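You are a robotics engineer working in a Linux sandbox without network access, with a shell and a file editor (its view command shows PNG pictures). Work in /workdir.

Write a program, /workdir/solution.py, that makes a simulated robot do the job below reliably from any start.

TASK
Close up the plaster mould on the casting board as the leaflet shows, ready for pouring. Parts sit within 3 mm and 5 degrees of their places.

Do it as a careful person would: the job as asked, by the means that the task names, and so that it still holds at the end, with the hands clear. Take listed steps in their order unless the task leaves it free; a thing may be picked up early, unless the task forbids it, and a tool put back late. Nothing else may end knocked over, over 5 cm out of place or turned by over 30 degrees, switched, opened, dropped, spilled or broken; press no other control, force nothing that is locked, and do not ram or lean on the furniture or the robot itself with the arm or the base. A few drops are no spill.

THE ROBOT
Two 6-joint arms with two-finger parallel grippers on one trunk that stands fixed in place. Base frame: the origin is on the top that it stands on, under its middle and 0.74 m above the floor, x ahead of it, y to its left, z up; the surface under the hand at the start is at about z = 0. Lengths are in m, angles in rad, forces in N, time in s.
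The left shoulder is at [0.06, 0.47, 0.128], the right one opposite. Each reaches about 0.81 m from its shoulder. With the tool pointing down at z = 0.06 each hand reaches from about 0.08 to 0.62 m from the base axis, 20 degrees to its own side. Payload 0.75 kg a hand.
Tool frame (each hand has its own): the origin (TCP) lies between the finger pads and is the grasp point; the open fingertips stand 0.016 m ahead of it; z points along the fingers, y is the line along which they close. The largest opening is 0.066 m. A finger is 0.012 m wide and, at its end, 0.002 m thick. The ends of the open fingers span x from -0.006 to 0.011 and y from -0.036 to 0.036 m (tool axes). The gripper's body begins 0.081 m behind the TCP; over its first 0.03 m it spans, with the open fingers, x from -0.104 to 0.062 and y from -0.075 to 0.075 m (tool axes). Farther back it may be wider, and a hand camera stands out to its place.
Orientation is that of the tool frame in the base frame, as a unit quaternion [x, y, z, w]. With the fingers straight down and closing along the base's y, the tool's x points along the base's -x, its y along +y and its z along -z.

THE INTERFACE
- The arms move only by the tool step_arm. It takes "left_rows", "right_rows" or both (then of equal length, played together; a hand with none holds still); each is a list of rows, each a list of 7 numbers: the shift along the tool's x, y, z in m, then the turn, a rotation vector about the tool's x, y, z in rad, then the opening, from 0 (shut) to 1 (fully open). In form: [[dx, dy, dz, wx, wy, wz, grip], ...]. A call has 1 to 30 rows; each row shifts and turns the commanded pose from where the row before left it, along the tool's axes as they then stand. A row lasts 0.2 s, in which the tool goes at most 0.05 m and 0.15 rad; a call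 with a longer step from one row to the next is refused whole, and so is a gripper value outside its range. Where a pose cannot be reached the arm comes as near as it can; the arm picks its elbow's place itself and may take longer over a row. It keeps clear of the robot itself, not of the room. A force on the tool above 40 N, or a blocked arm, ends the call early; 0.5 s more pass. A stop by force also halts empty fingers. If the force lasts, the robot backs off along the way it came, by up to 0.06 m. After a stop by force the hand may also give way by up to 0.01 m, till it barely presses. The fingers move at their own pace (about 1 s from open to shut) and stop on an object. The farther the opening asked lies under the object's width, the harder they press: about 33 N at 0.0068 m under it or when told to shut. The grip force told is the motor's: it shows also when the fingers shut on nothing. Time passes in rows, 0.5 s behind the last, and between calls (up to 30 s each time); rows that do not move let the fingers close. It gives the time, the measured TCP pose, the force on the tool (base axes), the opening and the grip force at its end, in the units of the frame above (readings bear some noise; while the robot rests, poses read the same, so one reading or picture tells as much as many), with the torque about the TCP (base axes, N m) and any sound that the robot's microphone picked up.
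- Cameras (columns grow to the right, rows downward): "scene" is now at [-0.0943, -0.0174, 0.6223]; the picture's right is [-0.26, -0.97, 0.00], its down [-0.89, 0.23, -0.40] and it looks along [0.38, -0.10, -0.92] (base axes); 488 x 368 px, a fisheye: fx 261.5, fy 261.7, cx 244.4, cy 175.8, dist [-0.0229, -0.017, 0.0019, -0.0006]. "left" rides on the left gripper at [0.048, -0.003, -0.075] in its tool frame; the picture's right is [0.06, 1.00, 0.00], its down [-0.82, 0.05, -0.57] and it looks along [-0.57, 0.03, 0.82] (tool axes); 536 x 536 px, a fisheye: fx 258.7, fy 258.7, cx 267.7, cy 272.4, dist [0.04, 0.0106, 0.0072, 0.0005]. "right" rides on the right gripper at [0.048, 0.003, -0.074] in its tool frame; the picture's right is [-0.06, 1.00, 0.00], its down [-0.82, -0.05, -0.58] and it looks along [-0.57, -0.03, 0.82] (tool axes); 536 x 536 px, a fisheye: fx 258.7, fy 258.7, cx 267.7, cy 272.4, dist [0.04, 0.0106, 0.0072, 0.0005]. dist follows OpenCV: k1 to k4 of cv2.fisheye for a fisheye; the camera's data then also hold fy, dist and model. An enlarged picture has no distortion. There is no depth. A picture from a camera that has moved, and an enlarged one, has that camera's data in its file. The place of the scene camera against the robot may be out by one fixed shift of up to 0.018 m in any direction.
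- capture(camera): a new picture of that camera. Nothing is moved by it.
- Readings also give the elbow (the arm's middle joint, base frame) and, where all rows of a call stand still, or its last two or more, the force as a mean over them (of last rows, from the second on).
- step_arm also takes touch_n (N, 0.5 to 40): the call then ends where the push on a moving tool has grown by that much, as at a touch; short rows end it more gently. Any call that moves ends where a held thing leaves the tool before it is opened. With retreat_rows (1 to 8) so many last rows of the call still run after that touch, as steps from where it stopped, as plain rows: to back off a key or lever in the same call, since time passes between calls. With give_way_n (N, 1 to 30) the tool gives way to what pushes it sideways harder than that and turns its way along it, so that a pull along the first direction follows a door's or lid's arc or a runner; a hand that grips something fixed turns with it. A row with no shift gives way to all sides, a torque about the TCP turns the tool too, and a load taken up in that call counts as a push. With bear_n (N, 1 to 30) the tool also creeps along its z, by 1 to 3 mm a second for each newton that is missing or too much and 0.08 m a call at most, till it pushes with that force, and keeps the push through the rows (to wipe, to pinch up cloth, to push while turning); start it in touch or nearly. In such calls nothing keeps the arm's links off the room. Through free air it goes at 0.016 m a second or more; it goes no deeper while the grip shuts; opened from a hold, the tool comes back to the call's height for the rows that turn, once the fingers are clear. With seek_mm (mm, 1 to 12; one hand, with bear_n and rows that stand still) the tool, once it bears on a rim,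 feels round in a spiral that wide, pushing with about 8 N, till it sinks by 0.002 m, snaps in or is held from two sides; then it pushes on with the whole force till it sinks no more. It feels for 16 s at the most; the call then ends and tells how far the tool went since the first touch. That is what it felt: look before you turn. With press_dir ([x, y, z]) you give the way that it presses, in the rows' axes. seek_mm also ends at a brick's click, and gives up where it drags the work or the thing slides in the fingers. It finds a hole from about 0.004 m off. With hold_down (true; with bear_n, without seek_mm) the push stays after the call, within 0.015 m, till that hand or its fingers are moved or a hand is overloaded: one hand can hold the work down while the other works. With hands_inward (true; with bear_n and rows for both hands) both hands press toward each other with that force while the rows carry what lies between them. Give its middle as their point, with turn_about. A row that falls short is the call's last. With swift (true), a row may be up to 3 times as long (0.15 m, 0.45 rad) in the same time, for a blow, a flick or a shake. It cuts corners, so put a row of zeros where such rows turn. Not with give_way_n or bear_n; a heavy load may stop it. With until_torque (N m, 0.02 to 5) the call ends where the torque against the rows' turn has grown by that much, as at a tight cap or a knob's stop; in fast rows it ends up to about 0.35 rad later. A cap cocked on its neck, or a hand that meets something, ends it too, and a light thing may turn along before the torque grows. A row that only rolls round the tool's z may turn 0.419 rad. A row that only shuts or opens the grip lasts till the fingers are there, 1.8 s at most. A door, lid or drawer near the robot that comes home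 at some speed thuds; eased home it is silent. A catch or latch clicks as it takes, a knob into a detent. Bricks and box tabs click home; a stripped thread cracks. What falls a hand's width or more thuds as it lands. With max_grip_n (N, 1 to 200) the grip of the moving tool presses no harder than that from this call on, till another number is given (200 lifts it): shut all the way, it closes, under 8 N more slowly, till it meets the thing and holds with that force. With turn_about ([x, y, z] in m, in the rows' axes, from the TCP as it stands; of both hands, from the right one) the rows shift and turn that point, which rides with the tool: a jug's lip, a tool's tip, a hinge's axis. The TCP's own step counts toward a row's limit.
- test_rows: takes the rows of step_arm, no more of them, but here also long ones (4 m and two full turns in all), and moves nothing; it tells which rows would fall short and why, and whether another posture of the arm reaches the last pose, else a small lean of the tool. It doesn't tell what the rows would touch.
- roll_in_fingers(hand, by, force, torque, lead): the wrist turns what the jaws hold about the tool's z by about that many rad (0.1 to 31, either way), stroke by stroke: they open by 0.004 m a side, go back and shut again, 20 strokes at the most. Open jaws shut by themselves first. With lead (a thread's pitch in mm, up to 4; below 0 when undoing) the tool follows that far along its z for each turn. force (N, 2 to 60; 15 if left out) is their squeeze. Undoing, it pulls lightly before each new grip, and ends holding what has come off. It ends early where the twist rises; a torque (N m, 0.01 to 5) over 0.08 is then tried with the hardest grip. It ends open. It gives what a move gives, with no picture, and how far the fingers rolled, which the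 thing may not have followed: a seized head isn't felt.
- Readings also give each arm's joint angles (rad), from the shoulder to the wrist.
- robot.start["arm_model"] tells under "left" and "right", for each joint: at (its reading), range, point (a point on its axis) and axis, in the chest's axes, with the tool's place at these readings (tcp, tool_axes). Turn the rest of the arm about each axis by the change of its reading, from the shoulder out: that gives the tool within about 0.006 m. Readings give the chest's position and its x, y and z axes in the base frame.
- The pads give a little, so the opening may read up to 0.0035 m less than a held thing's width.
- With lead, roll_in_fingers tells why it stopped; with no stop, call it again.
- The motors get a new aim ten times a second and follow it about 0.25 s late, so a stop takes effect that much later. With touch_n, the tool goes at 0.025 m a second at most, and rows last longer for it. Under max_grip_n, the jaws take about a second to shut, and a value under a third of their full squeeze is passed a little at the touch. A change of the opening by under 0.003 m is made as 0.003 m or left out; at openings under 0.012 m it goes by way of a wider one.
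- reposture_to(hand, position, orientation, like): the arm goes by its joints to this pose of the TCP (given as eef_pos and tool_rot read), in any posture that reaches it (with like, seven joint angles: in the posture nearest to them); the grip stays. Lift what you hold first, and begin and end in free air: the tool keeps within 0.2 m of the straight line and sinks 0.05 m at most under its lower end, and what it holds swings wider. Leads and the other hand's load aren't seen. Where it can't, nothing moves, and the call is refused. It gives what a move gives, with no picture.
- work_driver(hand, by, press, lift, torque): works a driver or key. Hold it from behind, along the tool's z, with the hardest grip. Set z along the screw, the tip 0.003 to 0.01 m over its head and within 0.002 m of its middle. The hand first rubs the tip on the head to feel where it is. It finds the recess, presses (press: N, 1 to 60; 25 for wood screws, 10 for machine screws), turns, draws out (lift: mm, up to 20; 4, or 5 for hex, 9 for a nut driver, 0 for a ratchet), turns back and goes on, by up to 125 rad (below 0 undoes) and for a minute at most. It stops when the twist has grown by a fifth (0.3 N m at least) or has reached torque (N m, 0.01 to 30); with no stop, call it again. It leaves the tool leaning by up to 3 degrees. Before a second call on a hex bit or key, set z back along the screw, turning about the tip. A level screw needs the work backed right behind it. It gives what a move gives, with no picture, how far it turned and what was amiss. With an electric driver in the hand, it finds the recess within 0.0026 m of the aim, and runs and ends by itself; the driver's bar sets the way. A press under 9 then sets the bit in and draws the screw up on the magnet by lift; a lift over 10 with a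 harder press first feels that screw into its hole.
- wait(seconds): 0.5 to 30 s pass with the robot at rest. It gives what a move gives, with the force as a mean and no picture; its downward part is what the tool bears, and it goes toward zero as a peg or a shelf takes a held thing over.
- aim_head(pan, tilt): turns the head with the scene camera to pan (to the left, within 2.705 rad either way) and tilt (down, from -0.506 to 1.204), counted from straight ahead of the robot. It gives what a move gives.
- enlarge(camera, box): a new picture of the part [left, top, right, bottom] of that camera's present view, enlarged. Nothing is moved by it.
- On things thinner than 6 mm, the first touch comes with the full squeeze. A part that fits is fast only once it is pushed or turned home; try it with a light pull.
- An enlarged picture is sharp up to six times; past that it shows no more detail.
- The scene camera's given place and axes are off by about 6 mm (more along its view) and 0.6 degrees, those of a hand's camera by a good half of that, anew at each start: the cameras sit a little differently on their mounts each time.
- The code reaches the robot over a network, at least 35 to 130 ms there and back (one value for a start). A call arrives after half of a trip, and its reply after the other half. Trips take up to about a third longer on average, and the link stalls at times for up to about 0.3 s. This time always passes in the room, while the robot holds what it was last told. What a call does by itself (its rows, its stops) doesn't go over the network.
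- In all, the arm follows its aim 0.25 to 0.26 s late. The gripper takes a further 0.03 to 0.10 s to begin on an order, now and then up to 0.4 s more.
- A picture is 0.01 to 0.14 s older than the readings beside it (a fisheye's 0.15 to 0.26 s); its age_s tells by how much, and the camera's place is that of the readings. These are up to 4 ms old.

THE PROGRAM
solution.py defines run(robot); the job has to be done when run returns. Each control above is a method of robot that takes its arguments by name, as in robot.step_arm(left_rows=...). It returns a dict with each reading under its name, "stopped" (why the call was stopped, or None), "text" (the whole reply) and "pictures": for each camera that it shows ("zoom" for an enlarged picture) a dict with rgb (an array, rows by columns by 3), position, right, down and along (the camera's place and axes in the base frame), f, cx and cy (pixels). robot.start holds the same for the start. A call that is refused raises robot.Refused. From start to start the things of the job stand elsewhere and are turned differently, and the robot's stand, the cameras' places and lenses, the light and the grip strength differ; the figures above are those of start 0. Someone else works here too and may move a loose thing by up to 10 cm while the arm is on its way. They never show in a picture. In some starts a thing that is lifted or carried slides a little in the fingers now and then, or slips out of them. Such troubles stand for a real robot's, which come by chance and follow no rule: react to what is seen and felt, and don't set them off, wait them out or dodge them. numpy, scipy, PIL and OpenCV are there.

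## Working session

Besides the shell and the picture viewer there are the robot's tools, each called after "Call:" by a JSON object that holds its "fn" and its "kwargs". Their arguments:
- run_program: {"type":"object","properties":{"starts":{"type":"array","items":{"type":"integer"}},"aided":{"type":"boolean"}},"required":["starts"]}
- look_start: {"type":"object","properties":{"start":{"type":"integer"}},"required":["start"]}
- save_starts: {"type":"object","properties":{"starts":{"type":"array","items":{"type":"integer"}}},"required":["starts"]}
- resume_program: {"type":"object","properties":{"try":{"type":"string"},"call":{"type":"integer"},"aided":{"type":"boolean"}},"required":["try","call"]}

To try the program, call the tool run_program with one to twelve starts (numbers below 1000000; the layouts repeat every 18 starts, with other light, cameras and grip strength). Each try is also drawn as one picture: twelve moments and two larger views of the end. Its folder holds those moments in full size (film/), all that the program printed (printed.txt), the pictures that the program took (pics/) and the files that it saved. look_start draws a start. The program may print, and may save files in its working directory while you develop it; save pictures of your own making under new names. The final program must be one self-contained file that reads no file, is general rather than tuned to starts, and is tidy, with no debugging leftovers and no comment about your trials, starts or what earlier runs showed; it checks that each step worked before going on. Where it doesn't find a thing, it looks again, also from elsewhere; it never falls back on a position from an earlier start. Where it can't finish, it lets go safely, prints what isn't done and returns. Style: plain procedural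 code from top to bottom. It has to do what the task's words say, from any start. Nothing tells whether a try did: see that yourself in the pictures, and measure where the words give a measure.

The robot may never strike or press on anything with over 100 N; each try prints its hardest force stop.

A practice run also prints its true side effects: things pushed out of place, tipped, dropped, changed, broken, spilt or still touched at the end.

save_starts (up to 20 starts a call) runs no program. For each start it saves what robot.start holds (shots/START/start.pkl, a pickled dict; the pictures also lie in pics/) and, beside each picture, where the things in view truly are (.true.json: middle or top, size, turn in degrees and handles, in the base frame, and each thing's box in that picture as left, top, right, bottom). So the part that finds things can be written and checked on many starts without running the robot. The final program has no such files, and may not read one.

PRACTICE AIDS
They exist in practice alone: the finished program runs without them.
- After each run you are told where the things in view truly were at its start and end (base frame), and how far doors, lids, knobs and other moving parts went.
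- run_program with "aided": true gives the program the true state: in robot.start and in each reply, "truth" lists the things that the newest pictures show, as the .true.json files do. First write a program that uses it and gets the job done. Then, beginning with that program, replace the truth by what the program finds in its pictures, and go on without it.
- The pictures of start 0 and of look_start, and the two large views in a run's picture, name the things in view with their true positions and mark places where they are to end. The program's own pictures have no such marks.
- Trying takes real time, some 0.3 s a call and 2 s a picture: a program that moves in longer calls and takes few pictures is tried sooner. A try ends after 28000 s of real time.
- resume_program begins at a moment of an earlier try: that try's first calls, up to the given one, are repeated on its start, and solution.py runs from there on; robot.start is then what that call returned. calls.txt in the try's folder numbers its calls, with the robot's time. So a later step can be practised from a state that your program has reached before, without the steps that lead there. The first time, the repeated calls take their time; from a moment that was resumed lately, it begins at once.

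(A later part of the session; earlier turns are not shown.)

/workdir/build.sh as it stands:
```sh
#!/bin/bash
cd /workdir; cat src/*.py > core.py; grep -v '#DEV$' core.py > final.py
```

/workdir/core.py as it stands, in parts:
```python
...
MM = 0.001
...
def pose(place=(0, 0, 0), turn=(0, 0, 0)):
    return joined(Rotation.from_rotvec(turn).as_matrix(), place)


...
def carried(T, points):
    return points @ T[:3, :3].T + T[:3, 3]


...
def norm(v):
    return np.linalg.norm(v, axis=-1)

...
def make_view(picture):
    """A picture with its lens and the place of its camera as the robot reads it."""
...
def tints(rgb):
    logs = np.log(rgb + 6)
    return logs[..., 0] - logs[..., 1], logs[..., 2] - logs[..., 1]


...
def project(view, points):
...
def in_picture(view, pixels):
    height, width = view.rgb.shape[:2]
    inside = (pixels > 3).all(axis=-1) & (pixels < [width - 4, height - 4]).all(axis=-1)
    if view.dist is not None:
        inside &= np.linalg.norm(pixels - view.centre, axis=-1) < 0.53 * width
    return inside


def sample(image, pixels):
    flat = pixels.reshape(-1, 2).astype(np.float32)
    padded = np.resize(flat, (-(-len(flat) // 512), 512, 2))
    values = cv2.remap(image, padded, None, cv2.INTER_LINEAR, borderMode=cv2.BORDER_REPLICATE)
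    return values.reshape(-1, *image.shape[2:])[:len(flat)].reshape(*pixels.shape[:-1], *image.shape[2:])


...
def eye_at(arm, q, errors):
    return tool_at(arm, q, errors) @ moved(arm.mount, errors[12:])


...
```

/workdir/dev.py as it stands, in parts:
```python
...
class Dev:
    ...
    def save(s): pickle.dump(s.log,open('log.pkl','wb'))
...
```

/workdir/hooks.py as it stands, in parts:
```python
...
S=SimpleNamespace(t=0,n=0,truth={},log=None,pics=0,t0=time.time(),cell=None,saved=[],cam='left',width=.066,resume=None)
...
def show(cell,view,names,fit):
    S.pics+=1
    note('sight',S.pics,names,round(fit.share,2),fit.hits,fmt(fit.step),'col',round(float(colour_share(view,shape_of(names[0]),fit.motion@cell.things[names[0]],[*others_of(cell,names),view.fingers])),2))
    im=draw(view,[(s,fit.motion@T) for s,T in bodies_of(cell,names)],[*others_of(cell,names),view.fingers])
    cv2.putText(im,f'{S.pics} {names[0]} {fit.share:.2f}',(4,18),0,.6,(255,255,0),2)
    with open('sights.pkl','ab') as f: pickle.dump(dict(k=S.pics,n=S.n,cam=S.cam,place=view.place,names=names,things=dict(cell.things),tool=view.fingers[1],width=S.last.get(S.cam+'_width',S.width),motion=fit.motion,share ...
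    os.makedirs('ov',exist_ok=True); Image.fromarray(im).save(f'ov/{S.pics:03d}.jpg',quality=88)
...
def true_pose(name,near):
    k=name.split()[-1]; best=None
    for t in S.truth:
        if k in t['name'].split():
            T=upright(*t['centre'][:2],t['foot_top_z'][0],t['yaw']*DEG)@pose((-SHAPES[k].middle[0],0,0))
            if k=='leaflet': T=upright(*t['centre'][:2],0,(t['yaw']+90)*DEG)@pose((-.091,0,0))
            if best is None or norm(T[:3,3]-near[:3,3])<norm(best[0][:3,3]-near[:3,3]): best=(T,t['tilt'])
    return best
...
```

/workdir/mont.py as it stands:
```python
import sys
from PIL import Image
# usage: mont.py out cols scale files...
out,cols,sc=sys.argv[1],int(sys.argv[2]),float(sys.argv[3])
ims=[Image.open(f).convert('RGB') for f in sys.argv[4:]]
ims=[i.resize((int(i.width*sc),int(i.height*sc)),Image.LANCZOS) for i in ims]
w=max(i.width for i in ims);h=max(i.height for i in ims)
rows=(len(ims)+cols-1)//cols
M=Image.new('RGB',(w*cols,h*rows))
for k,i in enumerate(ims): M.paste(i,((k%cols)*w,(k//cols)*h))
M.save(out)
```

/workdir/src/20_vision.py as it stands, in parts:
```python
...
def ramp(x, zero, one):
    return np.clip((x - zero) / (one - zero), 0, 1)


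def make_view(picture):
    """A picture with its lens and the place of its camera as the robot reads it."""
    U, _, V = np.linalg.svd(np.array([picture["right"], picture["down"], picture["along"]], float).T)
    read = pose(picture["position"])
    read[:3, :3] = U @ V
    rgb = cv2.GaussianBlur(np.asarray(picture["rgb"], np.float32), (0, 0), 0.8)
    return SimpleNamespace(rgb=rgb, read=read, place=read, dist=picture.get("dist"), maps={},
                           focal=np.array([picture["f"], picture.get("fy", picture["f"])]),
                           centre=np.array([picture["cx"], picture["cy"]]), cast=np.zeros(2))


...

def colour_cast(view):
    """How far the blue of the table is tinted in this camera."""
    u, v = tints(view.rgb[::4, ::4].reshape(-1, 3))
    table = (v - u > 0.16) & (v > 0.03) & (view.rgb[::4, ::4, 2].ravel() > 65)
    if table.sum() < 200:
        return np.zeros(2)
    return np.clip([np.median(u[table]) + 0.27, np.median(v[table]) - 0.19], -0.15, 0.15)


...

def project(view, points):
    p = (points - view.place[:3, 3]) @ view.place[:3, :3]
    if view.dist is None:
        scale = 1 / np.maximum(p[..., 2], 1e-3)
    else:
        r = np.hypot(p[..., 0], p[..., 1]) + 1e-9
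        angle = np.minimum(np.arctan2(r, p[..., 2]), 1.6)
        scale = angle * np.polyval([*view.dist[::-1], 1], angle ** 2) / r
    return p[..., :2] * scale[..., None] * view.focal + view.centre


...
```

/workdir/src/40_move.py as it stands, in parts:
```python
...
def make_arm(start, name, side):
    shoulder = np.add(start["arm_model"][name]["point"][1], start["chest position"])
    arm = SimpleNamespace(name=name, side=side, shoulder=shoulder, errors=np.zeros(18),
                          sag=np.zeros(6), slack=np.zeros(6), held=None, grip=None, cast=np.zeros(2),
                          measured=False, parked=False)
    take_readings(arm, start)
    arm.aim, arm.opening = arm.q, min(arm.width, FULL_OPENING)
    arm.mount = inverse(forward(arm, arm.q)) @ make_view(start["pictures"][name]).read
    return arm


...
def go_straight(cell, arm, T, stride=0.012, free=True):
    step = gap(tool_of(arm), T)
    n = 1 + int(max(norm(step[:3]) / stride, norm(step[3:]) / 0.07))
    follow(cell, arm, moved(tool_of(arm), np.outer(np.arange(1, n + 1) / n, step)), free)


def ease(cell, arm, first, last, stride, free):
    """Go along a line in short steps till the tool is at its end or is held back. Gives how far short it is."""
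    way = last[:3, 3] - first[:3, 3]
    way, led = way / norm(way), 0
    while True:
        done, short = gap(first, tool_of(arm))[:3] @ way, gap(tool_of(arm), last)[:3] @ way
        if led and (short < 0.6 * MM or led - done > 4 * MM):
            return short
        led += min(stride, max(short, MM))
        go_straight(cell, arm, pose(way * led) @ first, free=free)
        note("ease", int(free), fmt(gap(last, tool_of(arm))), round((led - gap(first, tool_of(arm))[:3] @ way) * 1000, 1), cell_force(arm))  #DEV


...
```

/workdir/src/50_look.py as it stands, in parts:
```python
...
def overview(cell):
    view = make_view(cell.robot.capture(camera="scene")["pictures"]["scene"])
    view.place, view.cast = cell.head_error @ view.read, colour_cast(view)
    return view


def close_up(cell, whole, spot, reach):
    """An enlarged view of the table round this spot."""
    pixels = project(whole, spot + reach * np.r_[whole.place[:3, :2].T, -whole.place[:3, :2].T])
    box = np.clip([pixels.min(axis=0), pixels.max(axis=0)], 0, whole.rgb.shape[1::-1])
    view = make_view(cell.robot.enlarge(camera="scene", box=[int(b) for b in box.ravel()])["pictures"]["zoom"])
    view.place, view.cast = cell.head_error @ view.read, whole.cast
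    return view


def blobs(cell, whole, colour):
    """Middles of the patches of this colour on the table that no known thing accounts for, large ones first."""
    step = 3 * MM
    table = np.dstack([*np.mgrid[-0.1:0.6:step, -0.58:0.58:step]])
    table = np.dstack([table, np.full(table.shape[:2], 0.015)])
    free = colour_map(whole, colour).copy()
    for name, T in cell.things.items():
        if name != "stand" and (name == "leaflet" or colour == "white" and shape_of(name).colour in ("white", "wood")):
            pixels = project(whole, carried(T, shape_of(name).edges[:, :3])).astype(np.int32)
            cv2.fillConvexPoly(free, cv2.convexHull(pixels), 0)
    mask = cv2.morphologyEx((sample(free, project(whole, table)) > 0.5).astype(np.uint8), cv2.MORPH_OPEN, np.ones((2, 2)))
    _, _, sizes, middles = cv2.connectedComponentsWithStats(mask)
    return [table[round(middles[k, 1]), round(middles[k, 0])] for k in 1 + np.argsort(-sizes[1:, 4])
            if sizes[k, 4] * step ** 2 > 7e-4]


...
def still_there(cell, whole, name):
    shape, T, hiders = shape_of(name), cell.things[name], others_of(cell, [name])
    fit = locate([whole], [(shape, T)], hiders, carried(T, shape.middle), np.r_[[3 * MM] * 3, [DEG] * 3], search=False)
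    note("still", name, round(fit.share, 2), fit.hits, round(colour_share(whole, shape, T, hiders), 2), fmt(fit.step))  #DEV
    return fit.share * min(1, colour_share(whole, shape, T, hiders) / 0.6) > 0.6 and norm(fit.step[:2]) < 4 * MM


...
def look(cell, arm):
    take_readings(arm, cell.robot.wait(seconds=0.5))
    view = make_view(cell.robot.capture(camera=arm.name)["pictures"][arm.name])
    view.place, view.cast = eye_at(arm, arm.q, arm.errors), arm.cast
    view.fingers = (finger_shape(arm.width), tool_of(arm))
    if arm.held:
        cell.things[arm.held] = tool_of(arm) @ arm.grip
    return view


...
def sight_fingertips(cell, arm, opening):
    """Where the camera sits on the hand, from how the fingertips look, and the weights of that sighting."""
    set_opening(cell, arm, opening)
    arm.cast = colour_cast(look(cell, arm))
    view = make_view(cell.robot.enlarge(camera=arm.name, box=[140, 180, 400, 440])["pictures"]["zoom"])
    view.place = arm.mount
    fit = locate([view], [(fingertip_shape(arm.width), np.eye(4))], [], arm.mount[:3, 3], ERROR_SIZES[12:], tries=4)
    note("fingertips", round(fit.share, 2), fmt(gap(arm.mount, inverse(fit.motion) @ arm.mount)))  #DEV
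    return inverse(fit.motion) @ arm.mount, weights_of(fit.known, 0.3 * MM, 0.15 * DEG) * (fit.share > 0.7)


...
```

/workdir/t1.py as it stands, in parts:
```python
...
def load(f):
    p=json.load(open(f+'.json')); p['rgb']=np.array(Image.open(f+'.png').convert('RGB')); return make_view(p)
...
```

View /workdir/tmp/a.png

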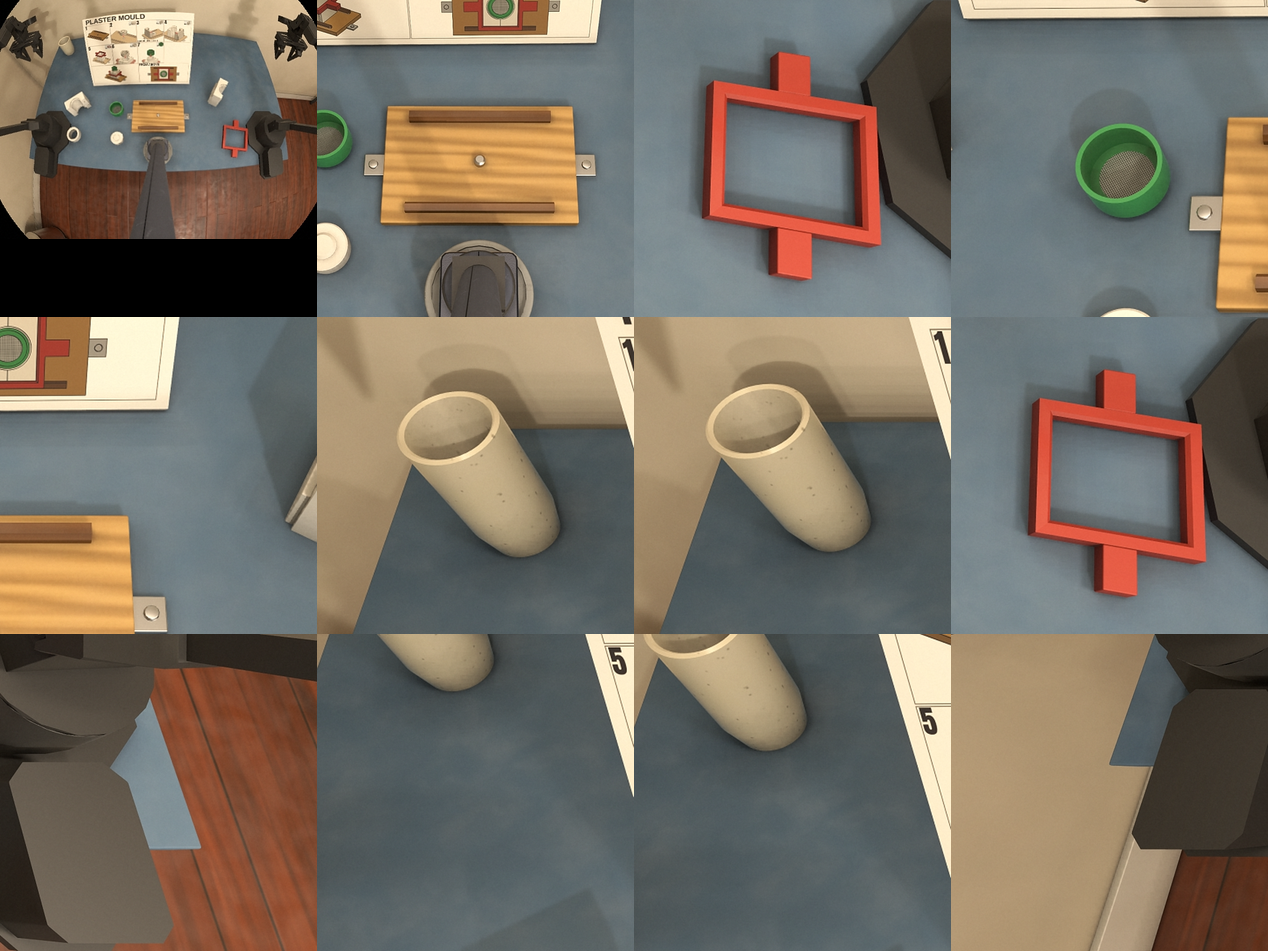

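Call:
{"fn": "save_starts", "kwargs": {"starts": [100,101,102,103,104,105,106,107,108,109,110,111,112,113,114,115,116,117,118,119]}}

```text
shots/100: start.pkl, pics/000_scene.true.json, pics/000_right.true.json, pics/000_left.true.json
shots/101: start.pkl, pics/000_scene.true.json, pics/000_right.true.json, pics/000_left.true.json
shots/102: start.pkl, pics/000_scene.true.json, pics/000_right.true.json, pics/000_left.true.json
shots/103: start.pkl, pics/000_scene.true.json, pics/000_right.true.json, pics/000_left.true.json
shots/104: start.pkl, pics/000_scene.true.json, pics/000_right.true.json, pics/000_left.true.json
shots/105: start.pkl, pics/000_scene.true.json, pics/000_right.true.json, pics/000_left.true.json
shots/106: start.pkl, pics/000_scene.true.json, pics/000_right.true.json, pics/000_left.true.json
shots/107: start.pkl, pics/000_scene.true.json, pics/000_right.true.json, pics/000_left.true.json
shots/108: start.pkl, pics/000_scene.true.json, pics/000_right.true.json, pics/000_left.true.json
shots/109: start.pkl, pics/000_scene.true.json, pics/000_right.true.json, pics/000_left.true.json
shots/110: start.pkl, pics/000_scene.true.json, pics/000_right.true.json, pics/000_left.true.json
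shots/111: start.pkl, pics/000_scene.true.json, pics/000_right.true.json, pics/000_left.true.json
shots/112: start.pkl, pics/000_scene.true.json, pics/000_right.true.json, pics/000_left.true.json
shots/113: start.pkl, pics/000_scene.true.json, pics/000_right.true.json, pics/000_left.true.json
shots/114: start.pkl, pics/000_scene.true.json, pics/000_right.true.json, pics/000_left.true.json
shots/115: start.pkl, pics/000_scene.true.json, pics/000_right.true.json, pics/000_left.true.json
shots/116: start.pkl, pics/000_scene.true.json, pics/000_right.true.json, pics/000_left.true.json
shots/117: start.pkl, pics/000_scene.true.json, pics/000_right.true.json, pics/000_left.true.json
shots/118: start.pkl, pics/000_scene.true.json, pics/000_right.true.json, pics/000_left.true.json
shots/119: start.pkl, pics/000_scene.true.json, pics/000_right.true.json, pics/000_left.true.json
```

Call:
{"fn": "save_starts", "kwargs": {"starts": [120,121,122,123,124,125,126,127,128,129,130,131,132,133,134,135,136,137,138,139]}}

```text
shots/120: start.pkl, pics/000_scene.true.json, pics/000_right.true.json, pics/000_left.true.json
shots/121: start.pkl, pics/000_scene.true.json, pics/000_right.true.json, pics/000_left.true.json
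shots/122: start.pkl, pics/000_scene.true.json, pics/000_right.true.json, pics/000_left.true.json
shots/123: start.pkl, pics/000_scene.true.json, pics/000_right.true.json, pics/000_left.true.json
shots/124: start.pkl, pics/000_scene.true.json, pics/000_right.true.json, pics/000_left.true.json
shots/125: start.pkl, pics/000_scene.true.json, pics/000_right.true.json, pics/000_left.true.json
shots/126: start.pkl, pics/000_scene.true.json, pics/000_right.true.json, pics/000_left.true.json
shots/127: start.pkl, pics/000_scene.true.json, pics/000_right.true.json, pics/000_left.true.json
shots/128: start.pkl, pics/000_scene.true.json, pics/000_right.true.json, pics/000_left.true.json
shots/129: start.pkl, pics/000_scene.true.json, pics/000_right.true.json, pics/000_left.true.json
shots/130: start.pkl, pics/000_scene.true.json, pics/000_right.true.json, pics/000_left.true.json
shots/131: start.pkl, pics/000_scene.true.json, pics/000_right.true.json, pics/000_left.true.json
shots/132: start.pkl, pics/000_scene.true.json, pics/000_right.true.json, pics/000_left.true.json
shots/133: start.pkl, pics/000_scene.true.json, pics/000_right.true.json, pics/000_left.true.json
shots/134: start.pkl, pics/000_scene.true.json, pics/000_right.true.json, pics/000_left.true.json
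shots/135: start.pkl, pics/000_scene.true.json, pics/000_right.true.json, pics/000_left.true.json
shots/136: start.pkl, pics/000_scene.true.json, pics/000_right.true.json, pics/000_left.true.json
shots/137: start.pkl, pics/000_scene.true.json, pics/000_right.true.json, pics/000_left.true.json
shots/138: start.pkl, pics/000_scene.true.json, pics/000_right.true.json, pics/000_left.true.json
shots/139: start.pkl, pics/000_scene.true.json, pics/000_right.true.json, pics/000_left.true.json
```

```bash
cd /workdir && python3 mont.py tmp/a.png 8 0.36 $(for s in $(seq 100 139); do echo shots/$s/pics/000_scene.png; done) && cat > c3.py <<'EOF'
from hooks import *
import json,glob
rows=[]
for s in [*range(18),*range(100,140)]:
    st=pickle.load(open(f'shots/{s}/start.pkl','rb')); tr=json.load(open(f'shots/{s}/pics/000_scene.true.json'))['things']
    v=make_view(st['pictures']['scene']); S.truth=tr
    g=np.mgrid[0:.3:.01,-.36:.36:.01,0:.001:.01].reshape(3,-1).T; px=project(v,g); px=px[in_picture(v,px)]
    c=sample(v.rgb,px); u,w=tints(c); k=(w-u)>np.percentile(w-u,50); tab=np.median(c[k],axis=0)
    out=f'{s:3d} table {tab.round().astype(int)} uv {np.array(tints(tab)).round(2)}'
    for name,key,pt in (('wh','foot',(0,0,.02)),('red','frame',(.06,0,.014))):
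        t=[t for t in tr if key in t['name']]
        if t:
            T=true_pose(key,pose(t[0]['centre']))[0]; p=project(v,carried(T,np.array([pt])))[0]
            patch=v.rgb[int(p[1])-5:int(p[1])+6,int(p[0])-5:int(p[0])+6].reshape(-1,3)
            if len(patch): 
                c=patch[(patch[:,0] if name=='wh' else patch[:,0]-patch[:,1]).argmax()]; out+=f' {name} {c.round().astype(int)} {(np.array(tints(c))-tints(tab)).round(2)}'
    c=np.median(sample(v.rgb,project(v,np.mgrid[.11:.17:.01,-.07:.07:.01,.012:.013].reshape(3,-1).T)),axis=0); out+=f' wood {(np.array(tints(c))-tints(tab)).round(2)}'
    print(out)
EOF
python3 c3.py
```

```text
  0 table [75 86 94] uv [-0.13  0.08] wh [200 188 166] [ 0.19 -0.2 ] red [158  59  45] [ 1.06 -0.33] wood [ 0.42 -0.61]
  1 table [105 117 121] uv [-0.1   0.04] wh [255 241 206] [ 0.16 -0.19] red [221  89  68] [ 0.97 -0.28] wood [ 0.41 -0.59]
  2 table [ 81  95 107] uv [-0.15  0.11] wh [227 211 190] [ 0.22 -0.21] red [181  66  52] [ 1.11 -0.32] wood [ 0.42 -0.61]
  3 table [ 92 115 134] uv [-0.21  0.15] wh [225 225 217] [ 0.21 -0.19] red [194  85  73] [ 1.   -0.29] wood [ 0.42 -0.57]
  4 table [ 83  95 108] uv [-0.13  0.12] wh [214 198 180] [ 0.2  -0.21] red [185  75  61] [ 0.99 -0.31] wood [ 0.43 -0.61]
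  5 table [ 90 101 111] uv [-0.1   0.09] wh [225 203 179] [ 0.2  -0.21] red [190  75  60] [ 0.99 -0.3 ] wood [ 0.41 -0.6 ]
  6 table [ 96 108 118] uv [-0.11  0.08] wh [246 223 195] [ 0.21 -0.21] red [183  65  48] [ 1.1  -0.35] wood [ 0.41 -0.59]
  7 table [105 123 136] uv [-0.15  0.1 ] wh [255 253 227] [ 0.16 -0.21] red [223  94  76] [ 0.98 -0.29] wood [ 0.41 -0.59]
  8 table [ 93 103 109] uv [-0.09  0.06] wh [225 204 177] [ 0.19 -0.19] red [102  68  64] [ 0.47 -0.11] wood [ 0.42 -0.61]
  9 table [101 116 122] uv [-0.13  0.05] wh [238 223 191] [ 0.19 -0.2 ] red [228  95  73] [ 0.97 -0.3 ] wood [ 0.41 -0.59]
 10 table [ 99 121 137] uv [-0.19  0.12] wh [243 237 218] [ 0.22 -0.2 ] red [190  81  68] [ 1.   -0.29] wood [ 0.42 -0.58]
 11 table [ 83  96 107] uv [-0.13  0.1 ] wh [225 207 185] [ 0.21 -0.21] red [184  75  61] [ 0.98 -0.29] wood [ 0.43 -0.6 ]
 12 table [ 91 100 110] uv [-0.09  0.09] wh [249 225 200] [ 0.19 -0.2 ] red [201  76  60] [ 1.02 -0.31] wood [ 0.4  -0.56]
 13 table [103 126 145] uv [-0.19  0.13] wh [255 255 244] [ 0.19 -0.18] red [223  96  80] [ 1.01 -0.3 ] wood [ 0.42 -0.59]
 14 table [ 99 116 129] uv [-0.15  0.1 ] wh [255 241 222] [ 0.2  -0.18] red [209  87  69] [ 0.99 -0.31] wood [ 0.41 -0.58]
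 15 table [ 91 105 116] uv [-0.14  0.09] wh [234 219 195] [ 0.2 -0.2] red [192  76  61] [ 1.02 -0.3 ] wood [ 0.42 -0.59]
 16 table [ 95 102 105] uv [-0.07  0.04] wh [228 204 175] [ 0.17 -0.18] red [200  81  61] [ 0.93 -0.29] wood [ 0.4  -0.59]
 17 table [ 70  87 101] uv [-0.2   0.14] wh [193 192 176] [ 0.21 -0.22] red [158  70  59] [ 0.98 -0.28] wood [ 0.43 -0.6 ]
100 table [ 91 105 112] uv [-0.14  0.06] wh [209 194 168] [ 0.21 -0.2 ] red [196  79  61] [ 1.  -0.3] wood [ 0.41 -0.6 ]
101 table [ 85 101 116] uv [-0.16  0.13] wh [223 210 192] [ 0.22 -0.22] red [186  77  63] [ 1.   -0.32] wood [ 0.42 -0.6 ]
102 table [ 98 122 145] uv [-0.21  0.16] wh [255 255 246] [ 0.21 -0.2 ] red [210  90  77] [ 1.02 -0.3 ] wood [ 0.42 -0.53]
103 table [103 119 130] uv [-0.14  0.08] wh [240 236 216] [ 0.16 -0.17] red [220  91  71] [ 0.98 -0.32] wood [ 0.42 -0.59]
104 table [104 119 125] uv [-0.13  0.05] wh [255 249 224] [ 0.15 -0.16] red [219  86  64] [ 1.02 -0.31] wood [ 0.41 -0.59]
105 table [ 91 104 112] uv [-0.12  0.07] wh [236 216 189] [ 0.21 -0.2 ] red [199  80  62] [ 1.   -0.31] wood [ 0.42 -0.6 ]
106 table [ 87 100 106] uv [-0.13  0.06] wh [233 216 189] [ 0.2  -0.19] red [201  85  68] [ 0.95 -0.26] wood [ 0.41 -0.58]
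107 table [ 95 117 132] uv [-0.19  0.11] wh [246 242 221] [ 0.21 -0.21] red [212  98  83] [ 0.93 -0.27] wood [ 0.41 -0.59]
108 table [ 84  97 112] uv [-0.14  0.14] wh [229 215 199] [ 0.21 -0.21] red [186  73  60] [ 1.02 -0.32] wood [ 0.42 -0.6 ]
109 table [ 96 111 123] uv [-0.13  0.1 ] wh [254 238 215] [ 0.19 -0.2 ] red [208  83  68] [ 1.   -0.29] wood [ 0.41 -0.59]
110 table [ 89 105 115] uv [-0.16  0.08] wh [238 224 197] [ 0.21 -0.21] red [184  69  52] [ 1.09 -0.33] wood [ 0.43 -0.6 ]
111 table [ 77  96 116] uv [-0.21  0.18] wh [201 197 190] [ 0.23 -0.21] red [177  79  71] [ 0.97 -0.28] wood [ 0.44 -0.6 ]
112 table [ 83  97 112] uv [-0.15  0.13] wh [219 204 187] [ 0.22 -0.22] red [182  73  61] [ 1.02 -0.3 ] wood [ 0.42 -0.6 ]
113 table [ 95 111 125] uv [-0.14  0.11] wh [233 220 199] [ 0.2  -0.21] red [210  89  75] [ 0.97 -0.28] wood [ 0.42 -0.58]
114 table [ 96 114 130] uv [-0.16  0.13] wh [238 225 205] [ 0.22 -0.22] red [186  69  54] [ 1.1  -0.35] wood [ 0.42 -0.59]
115 table [ 90 109 127] uv [-0.18  0.14] wh [239 231 215] [ 0.22 -0.21] red [203  87  75] [ 0.99 -0.29] wood [ 0.42 -0.6 ]
116 table [78 89 99] uv [-0.13  0.1 ] wh [207 193 172] [ 0.19 -0.2 ] red [167  71  57] [ 0.93 -0.3 ] wood [ 0.42 -0.61]
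117 table [103 118 130] uv [-0.13  0.09] wh [253 240 216] [ 0.18 -0.2 ] red [210  87  71] [ 0.98 -0.28] wood [ 0.41 -0.59]
118 table [ 86 100 110] uv [-0.15  0.09] wh [188 174 153] [ 0.22 -0.21] red [202  82  65] [ 1.01 -0.3 ] wood [ 0.43 -0.6 ]
119 table [ 86 108 128] uv [-0.21  0.17] wh [234 232 220] [ 0.21 -0.22] red [190  82  72] [ 1.01 -0.28] wood [ 0.43 -0.59]
120 table [ 75  93 108] uv [-0.2   0.14] wh [213 206 192] [ 0.22 -0.22] red [169  70  59] [ 1.03 -0.29] wood [ 0.42 -0.53]
121 table [ 78  96 109] uv [-0.19  0.12] wh [220 212 192] [ 0.22 -0.22] red [179  74  61] [ 1.03 -0.29] wood [ 0.43 -0.6 ]
122 table [ 98 118 136] uv [-0.17  0.14] wh [254 246 231] [ 0.21 -0.2 ] red [210  88  73] [ 1.   -0.31] wood [ 0.42 -0.59]
123 table [ 85 102 113] uv [-0.17  0.1 ] wh [218 209 188] [ 0.21 -0.21] red [185  76  60] [ 1.02 -0.31] wood [ 0.43 -0.59]
124 table [ 87 106 121] uv [-0.18  0.13] wh [223 219 203] [ 0.2 -0.2] red [187  83  69] [ 0.95 -0.3 ] wood [ 0.42 -0.6 ]
125 table [ 96 103 117] uv [-0.07  0.11] wh [255 226 204] [ 0.19 -0.21] red [208  83  70] [ 0.95 -0.28] wood [ 0.43 -0.59]
126 table [77 89 96] uv [-0.12  0.07] wh [217 198 172] [ 0.21 -0.21] red [170  60  46] [ 1.11 -0.31] wood [ 0.42 -0.61]
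127 table [ 90 103 111] uv [-0.12  0.07] wh [243 227 199] [ 0.19 -0.2 ] red [196  79  62] [ 0.99 -0.29] wood [ 0.42 -0.6 ]
128 table [ 77  90 102] uv [-0.15  0.12] wh [224 210 193] [ 0.21 -0.2 ] red [180  69  55] [ 1.05 -0.32] wood [ 0.42 -0.59]
129 table [102 109 118] uv [-0.06  0.07] wh [251 220 191] [ 0.19 -0.21] red [216  85  68] [ 0.95 -0.28] wood [ 0.41 -0.59]
130 table [ 96 112 124] uv [-0.14  0.1 ] wh [247 233 207] [ 0.2  -0.21] red [205  82  66] [ 1.01 -0.31] wood [ 0.42 -0.6 ]
131 table [112 124 136] uv [-0.09  0.09] wh [255 245 221] [ 0.13 -0.19] red [220  89  71] [ 0.96 -0.3 ] wood [ 0.42 -0.6 ]
132 table [100 117 128] uv [-0.15  0.08] wh [245 233 206] [ 0.2 -0.2] red [184  70  53] [ 1.07 -0.34] wood [ 0.41 -0.59]
133 table [104 118 131] uv [-0.12  0.1 ] wh [255 245 222] [ 0.16 -0.2 ] red [220  89  71] [ 0.99 -0.31] wood [ 0.42 -0.6 ]
134 table [ 76  91 106] uv [-0.17  0.14] wh [216 206 193] [ 0.21 -0.2 ] red [166  73  62] [ 0.95 -0.28] wood [ 0.43 -0.59]
135 table [50 61 68] uv [-0.18  0.1 ] wh [138 132 119] [ 0.22 -0.2 ] red [116  47  37] [ 1.02 -0.31] wood [ 0.44 -0.62]
136 table [ 90 106 117] uv [-0.15  0.1 ] wh [214 201 179] [ 0.21 -0.2 ] red [191  77  64] [ 1.01 -0.28] wood [ 0.41 -0.59]
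137 table [ 94 104 112] uv [-0.1   0.07] wh [255 231 200] [ 0.19 -0.21] red [210  82  64] [ 1.   -0.29] wood [ 0.41 -0.6 ]
138 table [ 81  95 108] uv [-0.16  0.12] wh [231 217 198] [ 0.21 -0.21] red [181  73  60] [ 1.02 -0.29] wood [ 0.41 -0.56]
139 table [ 87 103 116] uv [-0.16  0.11] wh [234 222 200] [ 0.21 -0.21] red [194  78  63] [ 1.02 -0.31] wood [ 0.42 -0.61]
```

View /workdir/tmp/a.png

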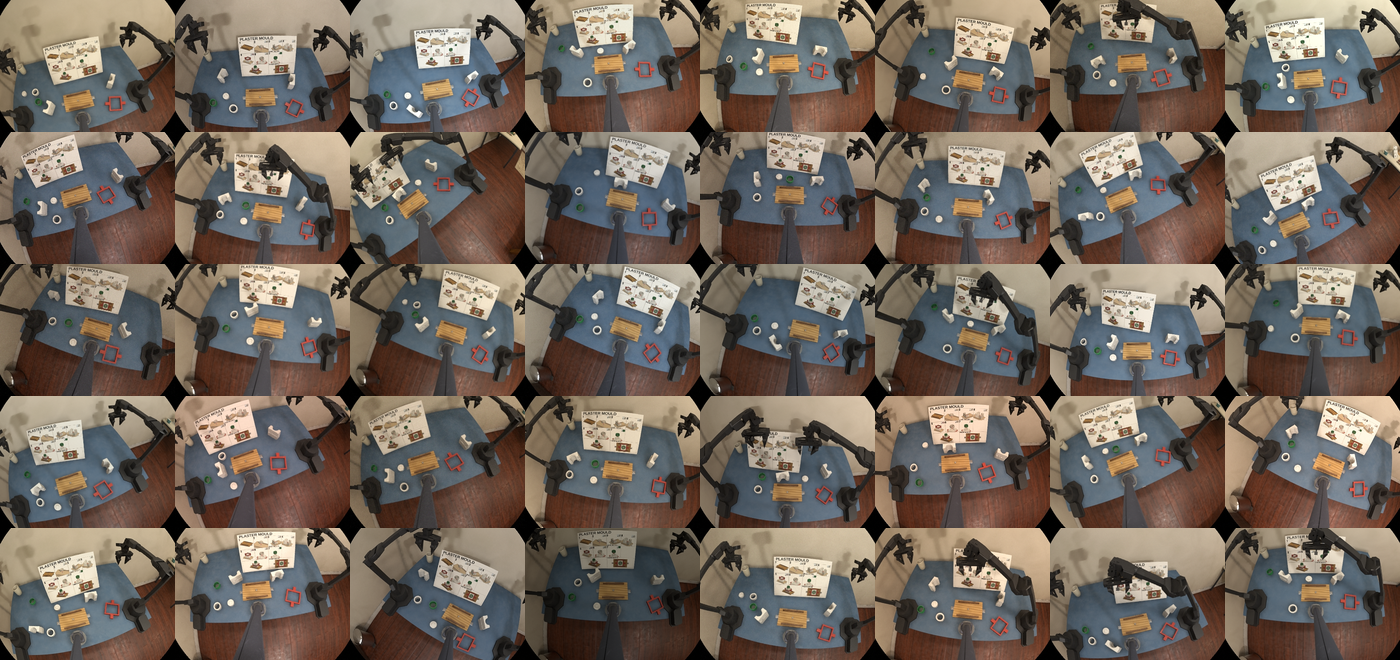

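```bash
cd /workdir && python3 - <<'EOF'
p='/workdir/src/20_vision.py'; s=open(p).read()
a=s.index('def colour_cast('); b=s.index('def project(')
s=s[:a]+'''def table_colour(view):
    """The blue of the table in this camera; all other colours are judged against it."""
    pixels = project(view, np.mgrid[0:0.4:0.01, -0.45:0.45:0.01, 0:1].reshape(3, -1).T)
    colours = sample(view.rgb, pixels[in_picture(view, pixels)])
    u, v = tints(colours)
    return np.median(colours[v - u >= np.median(v - u)], axis=0)


def colour_map(view, colour):
    """How much each pixel looks like this material, from 0 to 1."""
    if colour not in view.maps:
        u, v = (tint - of_table for tint, of_table in zip(tints(view.rgb), tints(view.table)))
        bright = view.rgb.max(axis=2) / view.table.max()
        pale = np.maximum(ramp(u - v, 0.17, 0.29), ramp(view.rgb.min(axis=2) / view.table.max(), 1.3, 1.6))
        view.maps[colour] = {
            "wood": lambda: ramp(v, -0.36, -0.5) * ramp(u, 0.12, 0.25) * ramp(u, 0.8, 0.65),
            "red": lambda: ramp(u, 0.5, 0.75) * ramp(v, -0.62, -0.48) * ramp(bright, 0.4, 0.6),
            "green": lambda: ramp(u, -0.02, -0.18) * ramp(v, -0.15, -0.3),
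            "white": lambda: pale * ramp(v, -0.55, -0.42) * ramp(u, 0.55, 0.42) * ramp(bright, 0.6, 1),
        }[colour]().astype(np.float32)
    return view.maps[colour]


'''+s[b:]
s=s.replace('''centre=np.array([picture["cx"], picture["cy"]]), cast=np.zeros(2))''','''centre=np.array([picture["cx"], picture["cy"]]) - 0.5, table=None)''')
open(p,'w').write(s)
p='/workdir/src/50_look.py'; s=open(p).read()
s=s.replace("    view.place, view.cast = cell.head_error @ view.read, colour_cast(view)\n","    view.place = cell.head_error @ view.read\n    view.table = table_colour(view)\n")
s=s.replace("view.place, view.cast = cell.head_error @ view.read, whole.cast","view.place, view.table = cell.head_error @ view.read, whole.table")
s=s.replace("view.place, view.cast = eye_at(arm, arm.q, arm.errors), arm.cast","view.place, view.table = eye_at(arm, arm.q, arm.errors), arm.table")
s=s.replace("arm.cast = colour_cast(look(cell, arm))","arm.table = table_colour(look(cell, arm))")
s=s.replace("/ 0.6) > 0.6 and norm","/ 0.6) > 0.45 and norm")
open(p,'w').write(s)
p='/workdir/src/40_move.py'; s=open(p).read()
s=s.replace("cast=np.zeros(2),","table=None,")
s=s.replace('''    way, led = way / norm(way), 0
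''','''    way, led = way / norm(way), 0
    if free:
        go_straight(cell, arm, first)
''').replace("led - done > 4 * MM","led - done > (7 if free else 4) * MM")
open(p,'w').write(s)
EOF
sed -i 's/cast=view.cast/table=view.table/' hooks.py; ./build.sh; cat > c4.py <<'EOF'
from hooks import *
import sys
ims=[]
for s in map(int,sys.argv[2:]):
    st=pickle.load(open(f'shots/{s}/start.pkl','rb'))
    v=make_view(st['pictures'][sys.argv[1]]); v.table=table_colour(v); print(s,v.table.round(),np.array(tints(v.table)).round(2))
    im=sum(colour_map(v,c)[...,None]*np.array(k) for c,k in (('white',(255,255,255)),('red',(255,0,0)),('green',(0,255,0)),('wood',(200,140,0))))
    ims.append(np.clip(im,0,255).astype('u1'))
ims=np.vstack([np.hstack(ims[i:i+4]) for i in range(0,len(ims),4)])
Image.fromarray(ims).resize((1400,int(ims.shape[0]*1400/ims.shape[1]))).save('tmp/a.png')
EOF
python3 c4.py scene 1 16 102 104 111 125 129 131 135 13 0 128
```

```text
1 [102. 114. 118.] [-0.1   0.04]
16 [ 91.  97. 101.] [-0.06  0.03]
102 [ 94. 117. 139.] [-0.21  0.16]
104 [100. 114. 121.] [-0.13  0.05]
111 [ 76.  94. 113.] [-0.2   0.17]
125 [ 94. 101. 114.] [-0.07  0.11]
129 [ 98. 104. 112.] [-0.06  0.07]
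131 [109. 121. 132.] [-0.09  0.09]
135 [48. 58. 65.] [-0.18  0.1 ]
13 [102. 125. 143.] [-0.19  0.13]
0 [72. 83. 91.] [-0.14  0.09]
128 [74. 87. 99.] [-0.15  0.12]
```

View /workdir/tmp/a.png

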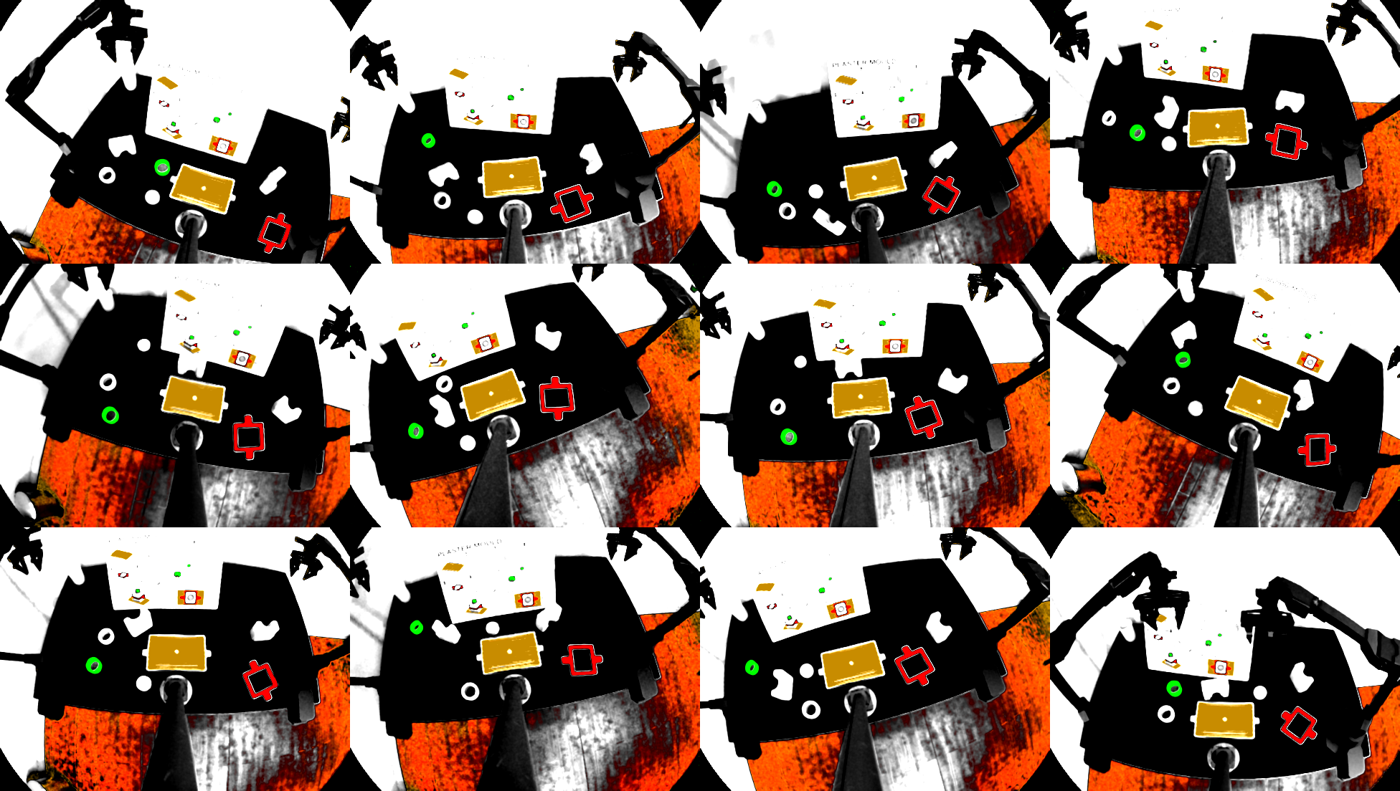

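```bash
cd /workdir && sed -i 's/np.mgrid\[-0.1:0.6:step/np.mgrid[-0.06:0.6:step/' src/50_look.py && ./build.sh && cat > summ.sh <<'EOF'
#!/bin/bash
# short digest of runs: summ.sh runs/NNN_*
for d in "$@"; do echo "== $d"; grep -E "PLAN|SETBACK|BLOCKED|OFF|HALT|SOUND|sits|errors" $d/log.txt | cut -c1-170 | sed -E 's/ +/ /g'; done
EOF
chmod +x summ.sh
```

```text
(no output)
```

Call:
{"fn": "run_program", "kwargs": {"starts": [1,2,3], "aided": true}}

```text
start 1: the program ran to its end; ended at 2198 s after 1790 calls; force stops 0; side effects: none; picture: runs/019_start1/film.png
truly, at the start (base frame, m): plaster foot piece middle [0.05, 0.153, 0.011], turned -12.0 degrees; mould half middle [0.231, -0.241, 0.039], turned 61.0 degrees; mould half middle [0.18, 0.331, 0.039], turned 32.0 degrees; red keeper frame middle [0.045, -0.306, 0.007], turned 170.0 degrees; pouring collar middle [0.055, 0.339, 0.013], turned -64.0 degrees; green cup sieve middle [0.162, 0.162, 0.017], turned 33.0 degrees; plaster mould leaflet middle [0.382, 0.079, 0.133], turned -89.0 degrees; slip-cast beaker middle [0.52, 0.49, 0.048], turned -90.0 degrees
truly, at the end (base frame, m): plaster foot piece middle [0.14, -0.001, 0.023], turned -11.0 degrees; mould half middle [0.139, -0.023, 0.051], turned -90.0 degrees; mould half middle [0.14, 0.02, 0.051], turned 90.0 degrees; red keeper frame middle [0.14, -0.002, 0.059], turned 90.0 degrees; pouring collar middle [0.055, 0.339, 0.013], turned -64.0 degrees; green cup sieve middle [0.164, 0.177, 0.017], turned 34.0 degrees; plaster mould leaflet middle [0.382, 0.079, 0.133], turned -89.0 degrees
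Setback: the fingers shut beside the frame.
Not done: the collar, sieve not in place.

start 2: the program ran to its end; ended at 706 s after 648 calls; force stops 0; side effects: none; picture: runs/019_start2/film.png
truly, at the start (base frame, m): plaster foot piece middle [0.248, -0.128, 0.011], turned 100.0 degrees; mould half middle [0.296, -0.292, 0.039], turned 110.0 degrees; mould half middle [0.248, 0.037, 0.039], turned 12.0 degrees; red keeper frame middle [0.114, -0.268, 0.007], turned 49.0 degrees; pouring collar middle [0.143, 0.208, 0.013], turned 15.0 degrees; green cup sieve middle [0.247, 0.193, 0.017], turned -176.0 degrees; plaster mould leaflet middle [0.417, 0.115, 0.133], turned -95.0 degrees; slip-cast beaker middle [0.52, 0.49, 0.048], turned -90.0 degrees
truly, at the end (base frame, m): mould half middle [0.14, -0.02, 0.051], turned -90.0 degrees; mould half middle [0.14, 0.023, 0.051], turned 90.0 degrees; red keeper frame middle [0.14, 0.002, 0.059], turned -90.0 degrees; pouring collar middle [0.14, 0.002, 0.097], turned 15.0 degrees; green cup sieve middle [0.14, 0.001, 0.119], turned -101.0 degrees; slip-cast beaker middle [0.52, 0.49, 0.048], turned -90.0 degrees; plaster mould leaflet middle [0.417, 0.115, 0.133], turned -95.0 degrees
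The mould is closed up.

start 3: the program ran to its end; ended at 813 s after 726 calls; force stops 0; side effects: none; picture: runs/019_start3/film.png
truly, at the start (base frame, m): plaster foot piece middle [0.317, 0.235, 0.011], turned 93.0 degrees; mould half middle [0.153, -0.34, 0.039], turned 151.0 degrees; mould half middle [0.247, 0.032, 0.039], turned -1.0 degrees; red keeper frame middle [0.043, -0.212, 0.007], turned -169.0 degrees; pouring collar middle [0.129, 0.317, 0.013], turned 58.0 degrees; green cup sieve middle [0.013, 0.264, 0.017], turned 61.0 degrees; slip-cast beaker middle [0.52, 0.49, 0.048], turned -90.0 degrees
truly, at the end (base frame, m): plaster foot piece middle [0.14, 0.001, 0.023], turned -74.0 degrees; mould half middle [0.14, -0.02, 0.051], turned -90.0 degrees; mould half middle [0.14, 0.022, 0.051], turned 90.0 degrees; red keeper frame middle [0.14, 0.002, 0.059], turned 90.0 degrees; pouring collar middle [0.129, 0.317, 0.013], turned 58.0 degrees; green cup sieve middle [0.013, 0.264, 0.017], turned 61.0 degrees; slip-cast beaker middle [0.52, 0.49, 0.048], turned -90.0 degrees; plaster mould leaflet middle [0.399, -0.052, 0.133], turned -93.0 degrees
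Setback: the foot does not sit right.
Setback: the right arm was stopped: stopped in row 9 (right hand): the held thing left the tool; the commanded pose is now the measured one.
The right half has slipped out of the fingers.
Setback: the left arm was stopped: out of reach.
Setback: the left arm was stopped: out of reach.
Setback: the left arm was stopped: out of reach.
Setback: the left arm was stopped: out of reach.
Setback: the left arm was stopped: out of reach.
Setback: the left arm was stopped: out of reach.
Setback: the left arm was stopped: out of reach.
Not done: the collar, sieve not in place.
```

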